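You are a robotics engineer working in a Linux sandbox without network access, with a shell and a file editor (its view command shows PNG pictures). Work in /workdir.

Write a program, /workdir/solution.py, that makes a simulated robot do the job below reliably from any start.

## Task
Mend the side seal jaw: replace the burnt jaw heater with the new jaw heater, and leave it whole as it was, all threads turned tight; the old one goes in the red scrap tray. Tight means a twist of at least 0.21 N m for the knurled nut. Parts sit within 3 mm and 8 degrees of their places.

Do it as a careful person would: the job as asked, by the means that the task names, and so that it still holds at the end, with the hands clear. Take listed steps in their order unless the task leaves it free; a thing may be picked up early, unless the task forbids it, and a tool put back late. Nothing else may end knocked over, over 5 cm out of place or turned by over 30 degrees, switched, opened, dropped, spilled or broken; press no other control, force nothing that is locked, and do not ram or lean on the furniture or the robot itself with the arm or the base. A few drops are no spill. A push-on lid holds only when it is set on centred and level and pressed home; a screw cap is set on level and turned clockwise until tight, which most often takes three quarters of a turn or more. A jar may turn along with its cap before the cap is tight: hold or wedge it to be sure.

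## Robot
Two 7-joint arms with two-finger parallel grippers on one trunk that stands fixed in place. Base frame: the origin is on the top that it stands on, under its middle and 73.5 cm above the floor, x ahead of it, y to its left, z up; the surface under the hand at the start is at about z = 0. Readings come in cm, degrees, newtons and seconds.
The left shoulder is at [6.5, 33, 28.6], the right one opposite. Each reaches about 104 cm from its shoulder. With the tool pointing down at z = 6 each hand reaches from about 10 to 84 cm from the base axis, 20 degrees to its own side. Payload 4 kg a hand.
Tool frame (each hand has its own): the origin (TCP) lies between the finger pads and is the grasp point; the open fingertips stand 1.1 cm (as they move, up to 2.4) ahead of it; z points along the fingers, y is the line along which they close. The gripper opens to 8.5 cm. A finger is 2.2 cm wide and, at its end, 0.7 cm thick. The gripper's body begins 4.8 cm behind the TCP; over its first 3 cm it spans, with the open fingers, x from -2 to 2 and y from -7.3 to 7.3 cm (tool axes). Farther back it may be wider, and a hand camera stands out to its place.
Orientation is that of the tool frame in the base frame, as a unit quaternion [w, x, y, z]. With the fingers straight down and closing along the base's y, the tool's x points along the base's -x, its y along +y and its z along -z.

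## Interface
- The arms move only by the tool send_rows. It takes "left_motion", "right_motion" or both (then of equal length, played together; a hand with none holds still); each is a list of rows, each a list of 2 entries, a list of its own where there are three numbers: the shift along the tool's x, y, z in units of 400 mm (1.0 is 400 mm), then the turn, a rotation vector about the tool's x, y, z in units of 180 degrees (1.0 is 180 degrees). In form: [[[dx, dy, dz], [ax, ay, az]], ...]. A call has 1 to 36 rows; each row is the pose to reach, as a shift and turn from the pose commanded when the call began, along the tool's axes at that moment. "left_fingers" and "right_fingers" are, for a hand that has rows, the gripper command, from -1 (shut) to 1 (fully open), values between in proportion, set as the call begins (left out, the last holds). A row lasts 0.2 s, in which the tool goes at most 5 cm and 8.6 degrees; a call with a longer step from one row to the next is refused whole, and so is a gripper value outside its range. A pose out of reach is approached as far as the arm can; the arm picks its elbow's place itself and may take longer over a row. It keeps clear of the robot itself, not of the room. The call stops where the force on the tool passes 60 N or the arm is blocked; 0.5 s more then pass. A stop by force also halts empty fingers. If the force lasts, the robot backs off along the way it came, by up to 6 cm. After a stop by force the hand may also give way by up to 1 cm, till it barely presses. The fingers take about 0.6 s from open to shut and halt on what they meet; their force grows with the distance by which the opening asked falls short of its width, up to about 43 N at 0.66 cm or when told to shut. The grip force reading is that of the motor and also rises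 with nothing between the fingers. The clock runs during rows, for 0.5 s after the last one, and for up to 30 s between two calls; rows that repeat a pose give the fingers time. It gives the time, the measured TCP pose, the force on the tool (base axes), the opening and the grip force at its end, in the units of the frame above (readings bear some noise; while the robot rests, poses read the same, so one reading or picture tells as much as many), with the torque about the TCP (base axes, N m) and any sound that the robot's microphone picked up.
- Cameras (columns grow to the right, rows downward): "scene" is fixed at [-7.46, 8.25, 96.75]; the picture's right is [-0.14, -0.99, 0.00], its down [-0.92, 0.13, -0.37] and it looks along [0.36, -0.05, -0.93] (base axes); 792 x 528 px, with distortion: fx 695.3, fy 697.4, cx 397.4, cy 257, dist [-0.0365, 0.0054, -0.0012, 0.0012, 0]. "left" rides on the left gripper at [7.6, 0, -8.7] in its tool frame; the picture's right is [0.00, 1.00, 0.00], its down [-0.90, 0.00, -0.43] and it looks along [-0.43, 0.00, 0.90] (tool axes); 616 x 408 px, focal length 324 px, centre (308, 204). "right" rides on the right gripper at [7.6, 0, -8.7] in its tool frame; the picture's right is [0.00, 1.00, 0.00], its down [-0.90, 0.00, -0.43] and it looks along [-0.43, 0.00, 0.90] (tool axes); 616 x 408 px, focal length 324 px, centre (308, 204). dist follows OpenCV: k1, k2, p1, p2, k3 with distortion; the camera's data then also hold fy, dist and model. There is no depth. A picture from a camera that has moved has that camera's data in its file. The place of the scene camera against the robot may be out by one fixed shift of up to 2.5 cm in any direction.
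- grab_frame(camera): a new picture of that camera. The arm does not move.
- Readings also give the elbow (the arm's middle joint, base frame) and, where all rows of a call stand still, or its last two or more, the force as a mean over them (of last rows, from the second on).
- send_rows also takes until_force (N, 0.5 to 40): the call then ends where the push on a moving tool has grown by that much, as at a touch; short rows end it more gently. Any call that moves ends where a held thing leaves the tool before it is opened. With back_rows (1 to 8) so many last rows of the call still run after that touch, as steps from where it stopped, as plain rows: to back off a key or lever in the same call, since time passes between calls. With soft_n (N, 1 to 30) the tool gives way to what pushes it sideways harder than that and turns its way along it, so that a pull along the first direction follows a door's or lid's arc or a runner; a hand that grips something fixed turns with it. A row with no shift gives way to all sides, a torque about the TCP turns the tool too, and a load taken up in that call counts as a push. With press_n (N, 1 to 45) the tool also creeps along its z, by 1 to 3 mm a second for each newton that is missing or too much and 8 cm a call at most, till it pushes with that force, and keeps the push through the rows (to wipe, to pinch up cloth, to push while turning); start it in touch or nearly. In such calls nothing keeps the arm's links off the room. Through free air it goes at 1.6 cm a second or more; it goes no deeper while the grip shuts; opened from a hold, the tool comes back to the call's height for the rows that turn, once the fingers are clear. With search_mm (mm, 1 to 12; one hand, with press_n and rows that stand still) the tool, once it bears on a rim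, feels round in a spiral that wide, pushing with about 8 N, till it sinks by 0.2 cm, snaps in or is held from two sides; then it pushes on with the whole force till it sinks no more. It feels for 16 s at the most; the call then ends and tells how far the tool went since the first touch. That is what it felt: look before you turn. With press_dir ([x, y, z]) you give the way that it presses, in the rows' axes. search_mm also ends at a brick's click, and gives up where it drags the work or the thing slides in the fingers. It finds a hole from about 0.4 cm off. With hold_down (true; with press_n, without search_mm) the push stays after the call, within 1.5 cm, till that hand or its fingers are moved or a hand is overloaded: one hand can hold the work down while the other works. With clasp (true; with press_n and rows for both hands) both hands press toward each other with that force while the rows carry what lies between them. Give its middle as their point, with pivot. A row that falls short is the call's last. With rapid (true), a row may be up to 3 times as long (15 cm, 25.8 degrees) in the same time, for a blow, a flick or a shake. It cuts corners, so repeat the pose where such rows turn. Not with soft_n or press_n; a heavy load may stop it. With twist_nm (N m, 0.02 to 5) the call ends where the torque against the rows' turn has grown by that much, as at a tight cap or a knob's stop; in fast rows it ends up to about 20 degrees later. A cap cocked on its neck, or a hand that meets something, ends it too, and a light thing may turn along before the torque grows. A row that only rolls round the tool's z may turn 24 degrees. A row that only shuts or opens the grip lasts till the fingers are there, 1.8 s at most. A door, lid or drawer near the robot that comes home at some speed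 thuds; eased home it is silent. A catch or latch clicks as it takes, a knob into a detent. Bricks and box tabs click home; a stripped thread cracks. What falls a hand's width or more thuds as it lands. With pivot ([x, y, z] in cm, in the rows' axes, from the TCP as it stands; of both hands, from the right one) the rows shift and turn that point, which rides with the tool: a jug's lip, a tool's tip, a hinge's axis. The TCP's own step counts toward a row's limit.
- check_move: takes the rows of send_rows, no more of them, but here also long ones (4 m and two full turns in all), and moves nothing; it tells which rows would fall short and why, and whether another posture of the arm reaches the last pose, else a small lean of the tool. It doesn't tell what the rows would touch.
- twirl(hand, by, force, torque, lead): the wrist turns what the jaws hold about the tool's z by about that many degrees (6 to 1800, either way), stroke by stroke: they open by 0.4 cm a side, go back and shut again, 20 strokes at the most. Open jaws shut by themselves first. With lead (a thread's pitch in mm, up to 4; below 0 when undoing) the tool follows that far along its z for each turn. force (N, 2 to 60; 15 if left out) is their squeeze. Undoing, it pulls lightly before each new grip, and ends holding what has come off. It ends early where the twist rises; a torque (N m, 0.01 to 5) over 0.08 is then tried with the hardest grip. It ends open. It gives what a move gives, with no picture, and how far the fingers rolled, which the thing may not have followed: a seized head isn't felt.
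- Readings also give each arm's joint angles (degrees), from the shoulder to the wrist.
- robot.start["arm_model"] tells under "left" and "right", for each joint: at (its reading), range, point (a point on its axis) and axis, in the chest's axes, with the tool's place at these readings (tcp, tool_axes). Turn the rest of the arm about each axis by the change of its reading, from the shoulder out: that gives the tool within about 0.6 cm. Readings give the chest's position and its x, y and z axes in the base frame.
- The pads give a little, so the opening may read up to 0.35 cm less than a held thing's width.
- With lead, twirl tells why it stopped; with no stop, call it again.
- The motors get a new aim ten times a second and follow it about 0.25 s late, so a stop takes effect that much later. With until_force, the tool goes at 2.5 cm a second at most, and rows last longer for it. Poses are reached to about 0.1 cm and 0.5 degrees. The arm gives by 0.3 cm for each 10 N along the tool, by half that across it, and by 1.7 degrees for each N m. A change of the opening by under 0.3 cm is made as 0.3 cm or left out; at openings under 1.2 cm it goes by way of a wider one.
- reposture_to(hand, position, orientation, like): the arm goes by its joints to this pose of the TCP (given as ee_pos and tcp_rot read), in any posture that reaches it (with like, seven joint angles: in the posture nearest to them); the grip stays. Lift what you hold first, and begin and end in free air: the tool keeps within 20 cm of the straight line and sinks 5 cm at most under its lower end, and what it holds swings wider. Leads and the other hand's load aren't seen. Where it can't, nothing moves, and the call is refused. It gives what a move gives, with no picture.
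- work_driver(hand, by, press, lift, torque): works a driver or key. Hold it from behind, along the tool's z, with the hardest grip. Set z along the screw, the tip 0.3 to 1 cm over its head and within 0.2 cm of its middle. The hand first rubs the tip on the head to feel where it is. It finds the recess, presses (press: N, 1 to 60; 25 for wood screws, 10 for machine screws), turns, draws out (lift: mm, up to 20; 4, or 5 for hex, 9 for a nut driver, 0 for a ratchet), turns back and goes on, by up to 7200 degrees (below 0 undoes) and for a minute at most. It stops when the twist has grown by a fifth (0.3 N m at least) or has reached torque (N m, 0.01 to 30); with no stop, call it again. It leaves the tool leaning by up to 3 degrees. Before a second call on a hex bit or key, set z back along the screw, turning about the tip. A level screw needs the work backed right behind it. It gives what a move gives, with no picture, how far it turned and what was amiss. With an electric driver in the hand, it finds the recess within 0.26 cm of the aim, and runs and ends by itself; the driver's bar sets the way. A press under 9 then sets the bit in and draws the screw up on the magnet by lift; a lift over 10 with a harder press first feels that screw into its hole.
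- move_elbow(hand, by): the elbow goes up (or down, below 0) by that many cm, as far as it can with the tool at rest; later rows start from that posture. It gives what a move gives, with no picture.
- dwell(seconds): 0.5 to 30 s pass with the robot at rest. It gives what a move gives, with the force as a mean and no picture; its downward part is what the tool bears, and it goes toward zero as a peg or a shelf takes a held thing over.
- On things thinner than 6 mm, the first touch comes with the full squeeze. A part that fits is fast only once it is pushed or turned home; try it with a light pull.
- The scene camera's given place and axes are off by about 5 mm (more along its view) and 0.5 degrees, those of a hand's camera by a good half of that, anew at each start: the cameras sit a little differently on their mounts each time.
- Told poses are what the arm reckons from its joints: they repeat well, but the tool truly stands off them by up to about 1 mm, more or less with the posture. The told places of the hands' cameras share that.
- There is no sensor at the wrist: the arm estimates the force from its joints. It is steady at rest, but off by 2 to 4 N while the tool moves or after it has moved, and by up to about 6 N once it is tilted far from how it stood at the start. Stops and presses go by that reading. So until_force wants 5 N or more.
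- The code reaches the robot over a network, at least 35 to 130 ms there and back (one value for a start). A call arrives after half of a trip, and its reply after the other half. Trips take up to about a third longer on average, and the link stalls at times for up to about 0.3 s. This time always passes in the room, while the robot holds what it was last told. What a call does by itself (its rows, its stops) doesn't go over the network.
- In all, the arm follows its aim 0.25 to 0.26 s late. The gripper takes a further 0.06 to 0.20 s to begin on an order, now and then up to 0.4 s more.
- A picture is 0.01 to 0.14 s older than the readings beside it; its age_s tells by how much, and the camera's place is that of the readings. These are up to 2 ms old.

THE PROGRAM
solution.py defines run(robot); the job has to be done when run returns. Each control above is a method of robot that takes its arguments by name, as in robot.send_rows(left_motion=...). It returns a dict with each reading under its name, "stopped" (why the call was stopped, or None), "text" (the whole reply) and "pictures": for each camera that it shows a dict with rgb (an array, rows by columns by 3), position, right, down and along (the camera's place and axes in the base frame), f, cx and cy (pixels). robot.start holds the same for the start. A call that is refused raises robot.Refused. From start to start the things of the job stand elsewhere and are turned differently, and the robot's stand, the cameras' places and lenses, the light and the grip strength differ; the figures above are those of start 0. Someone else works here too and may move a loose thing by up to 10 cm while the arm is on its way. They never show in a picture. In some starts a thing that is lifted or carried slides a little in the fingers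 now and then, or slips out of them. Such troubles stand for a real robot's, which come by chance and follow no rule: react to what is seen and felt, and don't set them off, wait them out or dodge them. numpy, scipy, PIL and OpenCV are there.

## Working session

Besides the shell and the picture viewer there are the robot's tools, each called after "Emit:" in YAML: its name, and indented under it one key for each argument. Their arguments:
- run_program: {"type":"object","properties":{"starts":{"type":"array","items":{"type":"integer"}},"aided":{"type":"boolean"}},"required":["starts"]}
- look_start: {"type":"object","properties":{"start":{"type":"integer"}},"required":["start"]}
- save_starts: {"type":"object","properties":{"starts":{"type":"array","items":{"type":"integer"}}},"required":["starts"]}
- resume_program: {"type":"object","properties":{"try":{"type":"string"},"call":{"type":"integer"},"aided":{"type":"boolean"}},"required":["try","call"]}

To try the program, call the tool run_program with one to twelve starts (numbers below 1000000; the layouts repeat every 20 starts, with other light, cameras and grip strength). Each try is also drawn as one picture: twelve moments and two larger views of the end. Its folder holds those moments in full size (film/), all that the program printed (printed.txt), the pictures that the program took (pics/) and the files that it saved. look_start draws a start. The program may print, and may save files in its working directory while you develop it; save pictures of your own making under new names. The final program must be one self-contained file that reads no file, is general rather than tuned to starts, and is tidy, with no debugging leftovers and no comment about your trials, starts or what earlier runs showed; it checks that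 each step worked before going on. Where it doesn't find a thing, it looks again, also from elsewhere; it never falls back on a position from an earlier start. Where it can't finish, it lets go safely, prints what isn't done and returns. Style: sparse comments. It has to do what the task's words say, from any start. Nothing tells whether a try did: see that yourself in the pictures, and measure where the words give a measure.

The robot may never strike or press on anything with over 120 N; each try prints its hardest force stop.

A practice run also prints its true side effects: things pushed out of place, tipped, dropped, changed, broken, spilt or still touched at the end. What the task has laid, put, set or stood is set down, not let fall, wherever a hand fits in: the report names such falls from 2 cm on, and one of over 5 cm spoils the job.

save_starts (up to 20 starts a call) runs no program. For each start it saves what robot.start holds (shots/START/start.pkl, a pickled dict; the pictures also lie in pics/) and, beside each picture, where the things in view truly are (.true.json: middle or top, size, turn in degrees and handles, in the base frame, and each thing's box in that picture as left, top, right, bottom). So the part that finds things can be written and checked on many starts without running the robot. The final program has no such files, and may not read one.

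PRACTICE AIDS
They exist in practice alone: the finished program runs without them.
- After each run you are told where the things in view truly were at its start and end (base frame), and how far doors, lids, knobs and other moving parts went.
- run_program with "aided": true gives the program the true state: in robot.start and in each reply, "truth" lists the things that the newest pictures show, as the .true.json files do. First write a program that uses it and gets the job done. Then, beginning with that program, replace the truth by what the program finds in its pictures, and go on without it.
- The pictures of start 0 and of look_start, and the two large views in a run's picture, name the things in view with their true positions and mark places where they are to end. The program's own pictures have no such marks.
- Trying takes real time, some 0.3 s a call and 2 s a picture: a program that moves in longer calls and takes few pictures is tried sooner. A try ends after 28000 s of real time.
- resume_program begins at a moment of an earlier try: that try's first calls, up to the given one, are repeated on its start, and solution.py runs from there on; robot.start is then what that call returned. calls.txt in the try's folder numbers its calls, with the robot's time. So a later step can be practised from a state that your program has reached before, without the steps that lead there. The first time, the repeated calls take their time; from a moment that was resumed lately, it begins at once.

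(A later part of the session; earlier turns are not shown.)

```bash
cd /workdir; ls; wc -l src/*.py; cat src/a_geometry.py src/b_shapes.py
```

```text
build.py
dev
pics
runs
shots
solution.py
src
start0
   99 src/a_geometry.py
  129 src/b_shapes.py
  183 src/c_vision.py
  114 src/d_robot.py
  108 src/e_world.py
  360 src/f_job.py
  338 src/g_mend.py
   63 src/z_debug.py
 1394 total
"""Replaces the burnt heater of the side seal jaw.

Everything is found by fitting models of the parts to the hand cameras' pictures. Lengths are in cm, angles in degrees.
"""
import functools
import itertools

import cv2
import numpy as np
from scipy.ndimage import maximum_filter1d
from scipy.spatial.transform import Rotation as Rot

UP = np.array([0., 0., 1.])
STILL = [[0., 0., 0.], [0., 0., 0.]]


class Failed(Exception):
    """A step did not work; the step above it may try again."""


class GiveUp(Exception):
    """The job cannot be finished."""


# ---------------------------------------------------------------- geometry

def wrap(deg, period=360.):
    return (deg + period / 2) % period - period / 2


def ramp(x, a, b):
    return np.clip((x - a) / (b - a), 0, 1)


def turn(axis, deg):
    return Rot.from_euler(axis, deg, degrees=True).as_matrix()


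def heading(deg):
    return np.array([np.cos(np.radians(deg)), np.sin(np.radians(deg)), 0.])


def bearing(v):
    return float(np.degrees(np.arctan2(v[1], v[0])))


def at_height(p, z):
    return np.array([p[0], p[1], z], float)


def apart(a, b):
    """Distance in plan."""
    return np.linalg.norm((np.asarray(a) - b)[..., :2], axis=-1)


def disc(centre, radius, step):
    k = np.arange(-radius, radius + step / 2, step)
    grid = np.stack(np.meshgrid(k, k, [0.]), -1).reshape(-1, 3)
    return at_height(centre, 0) + grid[apart(grid, 0) <= radius]


class Pose:
    def __init__(self, p=(0, 0, 0), R=np.eye(3)):
        self.p, self.R = np.array(p, float), np.array(R, float)

    def __mul__(self, other):
        return Pose(self.p + self.R @ other.p, self.R @ other.R)

    def inverse(self):
        return Pose(-self.R.T @ self.p, self.R.T)

    def apply(self, points):
        return points @ self.R.T + self.p

    def nudged(self, d):
        """Shifted and turned (in radians) along its own axes."""
        return self * Pose(d[:3], Rot.from_rotvec(d[3:]).as_matrix())

    def raised(self, z):
        return Pose(self.p + z * UP, self.R)

    def angle_to(self, other):
        return float(np.degrees(Rot.from_matrix(self.R.T @ other.R).magnitude()))


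def flat(p, yaw):
    return Pose(p, turn('z', yaw))


def down(p, yaw, pitch=0.):
    """A tool pose: fingers down, camera looking toward yaw; a positive pitch swings the fingers that way."""
    return Pose(p, turn('z', yaw) @ turn('y', 180 - pitch))


def yaw_pitch(tool):
    yaw = bearing(tool.R[:, 1]) - 90
    return yaw, float(np.degrees(np.arctan2(tool.R[:, 2] @ heading(yaw), -tool.R[2, 2])))


# ---------------------------------------------------------------- shapes: lists of upright convex prisms (outline, bottom, top, tint)

def block(length, width, z0, z1, tint=None, x=0., y=0.):
    return [(np.array([[1, 1], [-1, 1], [-1, -1], [1, -1]]) * [length / 2, width / 2] + [x, y], z0, z1, tint)]


def rod(diameter, z0, z1, tint=None, x=0.):
    a = np.linspace(0, 2 * np.pi, 28, endpoint=False)
    return [(np.stack([np.cos(a), np.sin(a)], 1) * diameter / 2 + [x, 0], z0, z1, tint)]


def rounded(length, width, z0, z1, tint, radius):
    a = np.radians([90 * k + d for k in range(4) for d in (0, 30, 60, 90)])
    centres = np.repeat(block(length - 2 * radius, width - 2 * radius, z0, z1)[0][0], 4, axis=0)
    return [(centres + radius * np.stack([np.cos(a), np.sin(a)], 1), z0, z1, tint)]


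def holes(diameter, z0, z1, xs=(0,)):
    """The two mouths of holes that run from z0 up to z1."""
    return [prism for x in xs for prism in rod(diameter, z1, z1 + 0.005, 'hole', x) + rod(diameter, z0, z0 - 0.005, 'hole', x)]


def moved(shape, x, z):
    return [(outline + [x, 0], z0 + z, z1 + z, tint) for outline, z0, z1, tint in shape]


def corners(prism):
    outline, z0, z1, _ = prism
    return np.vstack([np.c_[outline, np.full(len(outline), z)] for z in (z0, z1)])


def heater_shape(shaft, head):
    return rod(1.2, -4.3, 1.8, shaft) + rod(1.59, 1.8, 3.64, head) + rod(0.39, 3.64, 4.33, shaft)


STUD, BORE, SOCKET = 4.59, 2.1, -6.75
NUT = rod(2.7, -0.4, 0.8, 'steel') + rod(1.6, -0.8, -0.4, 'steel') + holes(0.66, -0.8, 0.8)
BAR = block(11.36, 2.8, -0.8, 0.8, 'brown') + holes(0.73, -0.8, 0.8, (STUD, -STUD)) + holes(0.84, -0.8, 0.8, (BORE, -BORE))
GUARD = (block(12.4, 4.2, 1.14, 1.4, 'yellow') + holes(0.8, 1.14, 1.4, (STUD, -STUD))
         + block(12.4, 0.26, -1.4, 1.14, 'yellow', y=1.97) + block(12.4, 0.26, -1.4, 1.14, 'yellow', y=-1.97))
JAW = (block(15.86, 9.8, 0, 1.2, 'white') + block(11.2, 3.55, 1.2, 9, 'yellow') + rod(1.17, 9, 10.88, 'green')
       + [prism for x in (STUD, -STUD) for prism in rod(1.37, 9, 10.95, 'steel', x) + rod(0.54, 10.95, 14.3, 'steel', x)])
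HOLDER = block(18, 5, 0, 3.3, 'white') + holes(1.35, 0, 3.3, (SOCKET, 2.25, 6.75)) + holes(0.75, 0, 3.3, (-2.25,))
TRAY = rounded(18.1, 12.6, 4.6, 5, 'red', 1.8) + rounded(16.2, 10.7, 5, 5.005, 'hole', 1) + rounded(17, 11.5, 0, 4.6, 'red', 1.3)
TRAY_WALLS = block(17, 11.5, 0, 0.4) + [prism for s in (1, -1) for prism in block(18.1, 1.5, 0, 5, y=5.55 * s) + block(1.5, 12.6, 0, 5, x=8.3 * s)]


def finger_reach(gap):
    return float(np.interp(gap, [2.8, 4.2, 6.4, 8.5], [2.38, 2.22, 1.8, 1.1]))


def hand_outline(gap):
    """What the hand covers in its own camera's picture."""
    tip, shape = finger_reach(gap), block(4, 15, -7, -5.3)
    for s in (1, -1):
        shape += block(2.3, 1.4, -6, tip + 0.1, y=s * (gap / 2 + 0.65)) + block(3, 2, -6, tip - 3.3, y=s * (gap / 2 + 1.1))
        shape += block(2.6, 6, -6, tip - 4, y=s * (gap / 2 + 3.3))
    return shape


def hand_points(gap):
    """Points all over the fingers, the gripper, its camera and the wrist, in the tool frame."""
    tip, side = finger_reach(gap), gap / 2
    boxes = [(-1.1, 1.1, side, side + 0.75, tip - 3.7, tip), (-1.1, 1.1, -side - 0.75, -side, tip - 3.7, tip),
             (-1.8, 1.8, -side - 3, side + 3, -4.8, tip - 3.7), (-2, 2, -7.3, 7.3, -10, -4.8),
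             (4, 10.2, -2.6, 2.6, -12.5, -7.4), (-4, 4, -4, 4, -15, -7.8), (-4.7, 4.7, -4.7, 4.7, -34, -15)]
    grids = [np.meshgrid(*[np.linspace(a, b, int((b - a) / 2) + 2) for a, b in np.reshape(box, (3, 2))]) for box in boxes]
    return np.vstack([np.stack(grid, -1).reshape(-1, 3) for grid in grids])


class Model:
    """Points along the edges of a shape, each with the two faces that meet there."""

    def __init__(self, shape):
        self.shape, self.planes, rows = shape, [], []
        for index, (outline, z0, z1, tint) in enumerate(shape):
            feet = np.c_[outline, np.zeros(len(outline))]
            sides = np.roll(feet, -1, 0) - feet
            normals = np.cross(sides, UP) / np.linalg.norm(sides, axis=1)[:, None]
            if tint != 'hole':
                self.planes.append((np.vstack([normals, UP, -UP]), np.r_[(normals * feet).sum(1), z1, -z0]))
            for k, (foot, side, normal) in enumerate(zip(feet, sides, normals)):
                if tint == 'hole':
                    edges = [(foot + z1 * UP, side, *[np.sign(z1 - z0) * UP] * 2)]
                else:
                    edges = [(foot + z1 * UP, side, normal, UP), (foot + z0 * UP, side, normal, -UP),
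                             (foot + z0 * UP, (z1 - z0) * UP, normal, normals[k - 1])]
                for start, span, a, b in edges:
                    length = np.linalg.norm(span)
                    n = int(length / 0.3 + 0.987)
                    along = (np.arange(n)[:, None] + 0.5) / n
                    rows.append(np.c_[start + along * span, np.tile(np.r_[span / length, a, b, length / n, index], (n, 1))])
        rows = np.vstack(rows)
        p, a, b = rows[:, :3], rows[:, 6:9] * 0.02, rows[:, 9:12] * 0.02
        flush = (self.contains(p + a - b) | self.contains(p - a + b)) & ~self.contains(p + a + b) & ((a * b).sum(1) < 1e-4)
        rows = rows[~flush]
        self.points, self.tangents, self.faces = rows[:, :3], rows[:, 3:6], (rows[:, 6:9], rows[:, 9:12])
        self.length, self.owner = rows[:, 12], rows[:, 13].astype(int)
        self.tints = np.array([prism[3] for prism in shape])[self.owner]
        self.crease = ((self.faces[0] * self.faces[1]).sum(1) < 0.7) | (self.tints == 'hole')

    def contains(self, points):
        return np.any([(points @ normals.T < offsets).all(1) for normals, offsets in self.planes], 0)

    def hides(self, points, eye):
        """Which of the points the shape hides from the eye; all in the shape's own frame."""
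        hidden, rays = np.zeros(len(points), bool), eye - points
        for normals, offsets in self.planes:
            inside, rate = offsets - 0.03 - points @ normals.T, rays @ normals.T
            t = inside / np.where(np.abs(rate) < 1e-9, 1e-9, rate)
            hidden |= np.where(rate < 0, t, 0).max(1) < np.where(rate < 0, 1, t).min(1)
        return hidden

    def in_sight(self, eye):
        a, b = (((eye - self.points) * face).sum(1) > 0 for face in self.faces)
        index = np.flatnonzero((a ^ b) | (a & b & self.crease))
        return index[~self.hides(self.points[index], eye)]

    def probes(self, eye, depth, count=120):
        """Pairs of points just inside and outside the edges that may form the outline, and their tints."""
        index = np.union1d(self.in_sight(eye), np.flatnonzero(self.crease))
        index = index[self.tints[index] != 'hole']
        length = np.cumsum(self.length[index])
        index = index[np.searchsorted(length, (np.arange(count) + 0.5) / count * length[-1])]
        out = self.faces[0][index] + self.faces[1][index]
        out *= depth / np.linalg.norm(out, axis=1)[:, None]
        return self.points[index] - out, self.points[index] + out, self.tints[index]
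```

```bash
cd /workdir; cat src/c_vision.py src/d_robot.py
```

```text
# ---------------------------------------------------------------- vision

def sample(image, uv, border=0.):
    if uv.shape[1] > 30000:
        return np.hstack([sample(image, part, border) for part in np.array_split(uv, 2, axis=1)])
    return cv2.remap(image, uv.astype(np.float32), None, cv2.INTER_LINEAR, borderMode=cv2.BORDER_CONSTANT, borderValue=border)


def grown(mask, by):
    return cv2.dilate(mask, cv2.getStructuringElement(cv2.MORPH_ELLIPSE, (2 * by + 1, 2 * by + 1)))


class View:
    """A picture from a hand camera, sorted into colours, with the hand masked out."""

    def __init__(self, picture, tool, gap, mount):
        rgb = np.ascontiguousarray(picture['rgb'])
        self.f, self.centre = picture['f'], np.array([picture['cx'], picture['cy']]) - 0.5
        if picture.get('dist') is not None:
            ideal = np.array([[self.f, 0, self.centre[0]], [0, self.f, self.centre[1]], [0, 0, 1]])
            real = ideal.copy()
            real[1, 1] = picture.get('fy', self.f)
            rgb = cv2.undistort(rgb, real, np.array(picture['dist']), None, ideal)
        self.rgb = cv2.GaussianBlur(rgb.astype(np.float32), (0, 0), 0.8)
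        self.slopes = [cv2.Sobel(self.rgb, -1, dx, 1 - dx, scale=1 / 8) for dx in (1, 0)]
        self.told = Pose(picture['position'], np.array([picture[k] for k in ('right', 'down', 'along')]).T)
        self.camera = self.told * mount
        self.clear = 1 - self.outline(hand_outline(gap), tool)
        self.sort_colours()

    def sort_colours(self):
        r, g, b = np.moveaxis(self.rgb, 2, 0)
        self.light = light = r + g + b + 20
        red, blue = (r - g) / light, (b - g) / light
        bluish = (blue - red > 0.04) & (blue > 0.015) & (self.clear > 0)
        usual = [np.median(c[bluish]) for c in (blue - red, blue, light)] if bluish.any() else (0.1, 0.06, 400)
        table = ramp(np.minimum((blue - red) / usual[0], blue / usual[1]), 0.3, 0.6)
        around = cv2.blur(light * table, (41, 41)) / (cv2.blur(table, (41, 41)) + 1e-3)
        self.thing = thing = 1 - table * ramp(np.abs(np.log((np.abs(around) + 30) / (light + 30))), 0.4, 0.2)
        tints = dict(yellow=ramp(-blue - 0.5 * red, 0, 0.05) * ramp(red, -0.08, -0.03), red=ramp(red, 0.12, 0.22),
                     brown=ramp(red + 0.6 * blue, 0.02, 0.05) * ramp(red, 0.3, 0.2), green=ramp(-red, 0.08, 0.15) * thing)
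        tints['steel'] = thing * (1 - np.max(list(tints.values()), 0))
        tints['white'] = tints['steel'] * ramp(light / usual[2], 0.8, 1.2)
        tints['dark'] = thing * ramp(light / usual[2], 0.8, 0.5) * (1 - tints['red'])
        self.tints = {name: ((tint + thing) / 2).astype(np.float32) for name, tint in tints.items()}

    def pixels(self, points):
        q = self.camera.inverse().apply(points)
        return q[..., :2] / np.maximum(q[..., 2:], 0.5) * self.f + self.centre

    def outline(self, shape, pose):
        mask = np.zeros(self.rgb.shape[:2], np.uint8)
        for prism in shape:
            cv2.fillConvexPoly(mask, cv2.convexHull(np.round(self.pixels(pose.apply(corners(prism)))).astype(np.int32)), 1)
        return mask

    def hide(self, shape, pose):
        self.clear &= 1 - grown(self.outline(shape, pose), 2)

    def edges(self, model, pose, reach):
        """For each edge point in sight: its offset in pixels to the best edge near it, and how that offset changes with the pose."""
        index = model.in_sight(pose.inverse().apply(self.camera.p))
        seen_from = self.camera.inverse() * pose
        q = seen_from.apply(model.points[index])
        uv = q[:, :2] / np.maximum(q[:, 2:], 0.5) * self.f + self.centre
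        h, w = self.clear.shape
        ok = (q[:, 2] > 2) & (np.abs(uv - [w / 2, h / 2]) < [w / 2 - 4, h / 2 - 4]).all(1)
        ok[ok] = self.clear[tuple(np.round(uv[ok, ::-1]).astype(int).T)] > 0
        index, q, uv = index[ok], q[ok], uv[ok]
        if len(index) == 0:
            return None
        t = model.tangents[index] @ seen_from.R.T
        t = t[:, :2] - q[:, :2] / q[:, 2:] * t[:, 2:]
        size = np.linalg.norm(t, axis=1)
        t /= size[:, None] + 1e-9
        n = t[:, ::-1] * [1, -1]
        steps = np.arange(-reach - 1, reach + 1.1, 0.5)
        gx, gy = (sample(g, uv[:, None] + steps[:, None] * n[:, None]) for g in self.slopes)
        across, along = (np.linalg.norm(gx * d[:, None, None, 0] + gy * d[:, None, None, 1], axis=2) for d in (n, t))
        middle = across[:, 1:-1]
        peak = (middle >= across[:, :-2]) & (middle > across[:, 2:]) & (middle > 2 * along[:, 1:-1]) & (middle > 4)
        worth = peak * np.minimum(middle, 25) ** 0.5 * np.exp(-0.7 * (steps[1:-1] / reach) ** 2)
        k, rows = worth.argmax(1) + 1, np.arange(len(index))
        a, b, c = (across[rows, k + j] for j in (-1, 0, 1))
        offset = np.where(worth.max(1) > 0, steps[k] + 0.25 * (a - c) / np.minimum(a - 2 * b + c, -1e-6), 99.)
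        pull = np.c_[n, -(n * q[:, :2]).sum(1) / q[:, 2]] * self.f / q[:, 2:]
        local = pull @ seen_from.R
        weight = np.minimum(model.length[index] * size * self.f / q[:, 2], 6) / 6
        return dict(index=index, offset=offset, weight=weight, trust=weight * np.minimum(b / 15, 1),
                    uv=uv,  #dbg
                    change=np.c_[local, np.cross(model.points[index], local), -pull, -np.cross(q, pull)])

    def support(self, model, pose, owners=None):
        """The share of the model's edges in sight that have an edge on them in the picture."""
        found = self.edges(model, pose, 1.5)
        if found is None:
            return 0.
        weight = found['weight'] if owners is None else found['weight'] * np.isin(model.owner[found['index']], owners)
        return float((weight * (np.abs(found['offset']) < 1.2)).sum() / (weight.sum() + 2))

    def contrast(self, model, pose):
        """How much better the model's colours fit inside its silhouette than around it."""
        whole = self.outline(model.shape, pose)
        seen, ring = (whole & self.clear) > 0, (grown(whole, 4) > grown(whole, 1)) & (self.clear > 0)
        inside, around = np.zeros(seen.sum()), np.zeros(ring.sum())
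        for tint in {prism[3] for prism in model.shape} - {'hole'}:
            part = self.outline([prism for prism in model.shape if prism[3] == tint], pose)
            inside = np.maximum(inside, part[seen] * self.tints[tint][seen])
            around = np.maximum(around, grown(part, 4)[ring] * self.tints[tint][ring])
        return float(inside.sum() / (len(inside) + 10) - around.sum() / (len(around) + 10))

    def sweep(self, model, rest, places, yaws, step, count=3):
        """The poses, among the rest pose at all places and yaws, whose outline best fits the colours."""
        if len(places):
            places = places[sample(self.thing * self.clear, self.pixels(places + rest.p)[None])[0] > 0.4]
        if len(places) == 0:
            return []
        inner, outer, tints = model.probes(rest.inverse().apply(100 * UP), 0.9 * step + 0.1)
        scores = np.zeros((len(yaws), len(places)))
        for tint in set(tints):
            image = np.where(self.clear, self.tints[tint], np.nan).astype(np.float32)
            for row, yaw in zip(scores, yaws):
                pose = flat([0, 0, 0], yaw) * rest
                a, b = (sample(image, self.pixels(places[:, None] + pose.apply(p[tints == tint])), np.nan) for p in (inner, outer))
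                row += np.nansum(a - b, axis=1)
        found = []
        for _ in range(count):
            j, k = np.unravel_index(scores.argmax(), scores.shape)
            if scores[j, k] > 3:
                found.append(flat(places[k], yaws[j]) * rest)
            scores[np.ix_(np.abs(wrap(yaws - yaws[j])) < 25, apart(places, places[k]) < 3 * step)] = 0
        return found


def fit(model, pose, views, freedom, reaches=(10, 6, 4, 2, 2), axes=np.eye(3), mount_freedom=(1e-5,) * 6):
    """Moves the pose, and perhaps the camera on its mount, till the model's edges lie on those in the pictures.

    A freedom gives the expected spread of the shifts along and the turns about the axes.
    """
    spread = np.r_[freedom, mount_freedom] * np.tile([1, 1, 1, np.pi / 180, np.pi / 180, np.pi / 180], 2)
    basis = np.eye(12)
    basis[:3, :3] = basis[3:6, 3:6] = axes.T @ pose.R
    prior = basis.T @ np.diag(spread ** -2) @ basis
    total, start, cameras = np.zeros(12), pose, [view.camera for view in views]
    for reach in reaches:
        found = [e for e in (view.edges(model, pose, reach) for view in views) if e]
        if not found:
            break
        J, offset, trust = (np.concatenate([e[key] for e in found]) for key in ('change', 'offset', 'trust'))
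        step = np.zeros(12)
        for scale in (1.5, 1, 0.7, 0.5, 0.5):
            w = trust * np.maximum(1 - ((offset - J @ step) / (scale * reach + 0.3)) ** 2, 0) ** 2 * (offset < 90)
            step = np.linalg.solve(J.T @ (J * w[:, None]) + prior, J.T @ (w * offset) - prior @ total)
        total += step
        pose = start.nudged(total[:6])
        for view, camera in zip(views, cameras):
            view.camera = camera.nudged(total[6:])
    return pose


def rating(model, pose, views):
    return float(np.mean([0.65 * view.support(model, pose) + 0.35 * view.contrast(model, pose) for view in views]))


def best_fit(model, guesses, views, freedom, jump=0., **options):
    """The best of the fits from all guesses, tried again from a jump away; with its rating."""
    best = (None, -1.)
    for _ in range(3):
        before = best[1]
        for guess in guesses:
            pose = fit(model, guess, views, freedom, **options)
            best = max(best, (pose, rating(model, pose, views)), key=lambda found: found[1])
        if not jump or best[1] < max(before + 0.03, 0.2):
            break
        yaw = bearing(best[0].R[:, 0])
        guesses = [Pose(best[0].p + jump * heading(yaw + d), best[0].R) for d in (0, 90, 180, 270)]
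    return best


ON_TABLE = (1, 1, 0.001, 0.01, 0.01, 5)
ANYHOW = (1, 1, 0.7, 6, 6, 6)


# ---------------------------------------------------------------- the robot

class Link:
    """Passes calls on to the robot, keeps the newest readings and limits how long the job may go on."""

    def __init__(self, robot):
        self.robot, self.state, self.calls = robot, dict(robot.start), 0
        self.max_clock, self.max_calls = self.state['clock'] + 3000., 2500

    def call(self, name, **args):
        self.calls += 1
        if self.calls > self.max_calls or self.state['clock'] > self.max_clock:
            raise GiveUp('it is taking too long')
        try:
            reply = getattr(self.robot, name)(**args)
        except self.robot.Refused as why:
            raise Failed(f'refused: {why}') from None
        self.state.update(reply)
        trace(self, name, args, reply)  #dbg
        return reply


class Arm:
    UPPER, FORE, WRIST = 42.08, 31.43, 30.95

    def __init__(self, link, side):
        self.link, self.side, self.mount = link, side, Pose()
        self.sign = 1 if side == 'left' else -1
        self.shoulder = np.array([6., 33. * self.sign, 28.6])

    def reading(self, name):
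        return self.link.state[f'{self.side}_{name}']

    @property
    def pose(self):
        return Pose(self.reading('ee_pos'), Rot.from_quat(np.roll(self.reading('tcp_rot'), -1)).as_matrix())

    @property
    def gap(self):
        return self.reading('finger_gap')

    def posture(self, tool):
        """Joint angles with the elbow up, and the distance from shoulder to wrist."""
        w = tool.p - self.WRIST * tool.R[:, 2] - self.shoulder
        d = np.linalg.norm(w)
        q4 = np.arccos(np.clip((d * d - self.UPPER ** 2 - self.FORE ** 2) / (2 * self.UPPER * self.FORE), -1, 1))
        q2 = np.arccos(w[2] / d) - np.arctan2(self.FORE * np.sin(q4), self.UPPER + self.FORE * np.cos(q4))
        q1, q2, q4 = bearing(w), np.degrees(q2), np.degrees(q4)
        M = (turn('z', q1) @ turn('y', q2 + q4)).T @ tool.R @ np.diag([-1., -1., 1.])
        q5, q6, q7 = bearing(M[:, 2]), np.degrees(np.arccos(np.clip(M[2, 2], -1, 1))), bearing([-M[2, 0], M[2, 1]])
        return np.array([-self.sign * q1, q2, 0., q4, self.sign * q5, q6, self.sign * q7]), d

    def margin(self, tool):
        """How far a pose lies inside the arm's reach, roughly in cm."""
        q, d = self.posture(tool)
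        return min(d - 24.8, 73. - d, (112 - q[5]) / 4, (q[5] - 4) / 2, (165 - abs(q[6])) / 6, (130 - abs(q[4])) / 6)

    def easy_yaw(self, p):
        """The yaw at which the last joint is in mid range."""
        return bearing(p - self.shoulder) + 180

    def view(self):
        picture = self.link.call('grab_frame', camera=self.side)['pictures'][self.side]
        return View(picture, self.pose, self.gap, self.mount)

    def send(self, rows, gap=None, **options):
        """Plays rows of shifts and turns; returns why it stopped, if it did."""
        rows = [[[float(v) / 40 for v in shift], [float(v) / 180 for v in twist]] for shift, twist in rows]
        if gap is not None:
            options[f'{self.side}_fingers'] = float(np.clip(gap / 4.25 - 1, -1, 1))
        return self.link.call('send_rows', **{f'{self.side}_motion': rows}, **options)['stopped']

    def follow(self, poses, step=3., gap=None, **options):
        """Goes through the poses along straight lines."""
        rows = []
        for a, b in zip([self.pose] + poses, poses):
            twist = Rot.from_matrix(a.R.T @ b.R).as_rotvec()
            n = int(max(np.linalg.norm(b.p - a.p) / step, a.angle_to(b) / 7.8)) + 1
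            rows += [a.nudged(np.r_[a.R.T @ (b.p - a.p), twist] * t) for t in np.arange(1, n + 1) / n]
        for k in range(0, len(rows), 36):
            steps = [self.pose.inverse() * row for row in rows[k:k + 36]]
            stop = self.send([(s.p, Rot.from_matrix(s.R).as_rotvec(degrees=True)) for s in steps], gap, **options)
            if stop:
                return stop
        return None

    def route(self, goal):
        """Poses from here to the goal that keep off the shoulder and turn the way that the last joint allows."""
        ends = (self.pose, goal)
        (yaw0, pitch0), (yaw1, pitch1) = map(yaw_pitch, ends)
        a, b = wrap(yaw0 - self.easy_yaw(ends[0].p)), wrap(yaw1 - self.easy_yaw(goal.p))
        swing = abs(wrap(self.easy_yaw(goal.p) - self.easy_yaw(ends[0].p)))
        n = int(max(apart(goal.p, ends[0].p) / 2.8, np.hypot(abs(b - a) + swing, pitch1 - pitch0) / 7.5)) + 1
        nearest, poses = min(28, *(apart(end.p, self.shoulder) for end in ends)), []
        for t in np.arange(n + 1) / n:
            p = ends[0].p + (goal.p - ends[0].p) * t
            p = p + heading(bearing(p - self.shoulder)) * max(0, nearest - apart(p, self.shoulder))
            poses.append(down(p, self.easy_yaw(p) + a + (b - a) * t, pitch0 + (pitch1 - pitch0) * t))
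        return poses

    def repose(self, tool):
        self.link.call('reposture_to', hand=self.side, position=[float(v) for v in tool.p],
                       orientation=[float(v) for v in np.roll(Rot.from_matrix(tool.R).as_quat(), 1)],
                       like=[float(v) for v in self.posture(tool)[0]])

    def fingers(self, gap):
        return self.send([STILL], gap)

    def roll(self, deg, sink=0., gap=None):
        """Turns about the tool's axis, clockwise seen from above; the fingers move first."""
        n = int(abs(deg) / 23.5) + 1
        return self.send([STILL] + [([0, 0, sink * t], [0, 0, deg * t]) for t in np.arange(1, n + 1) / n], gap)
```

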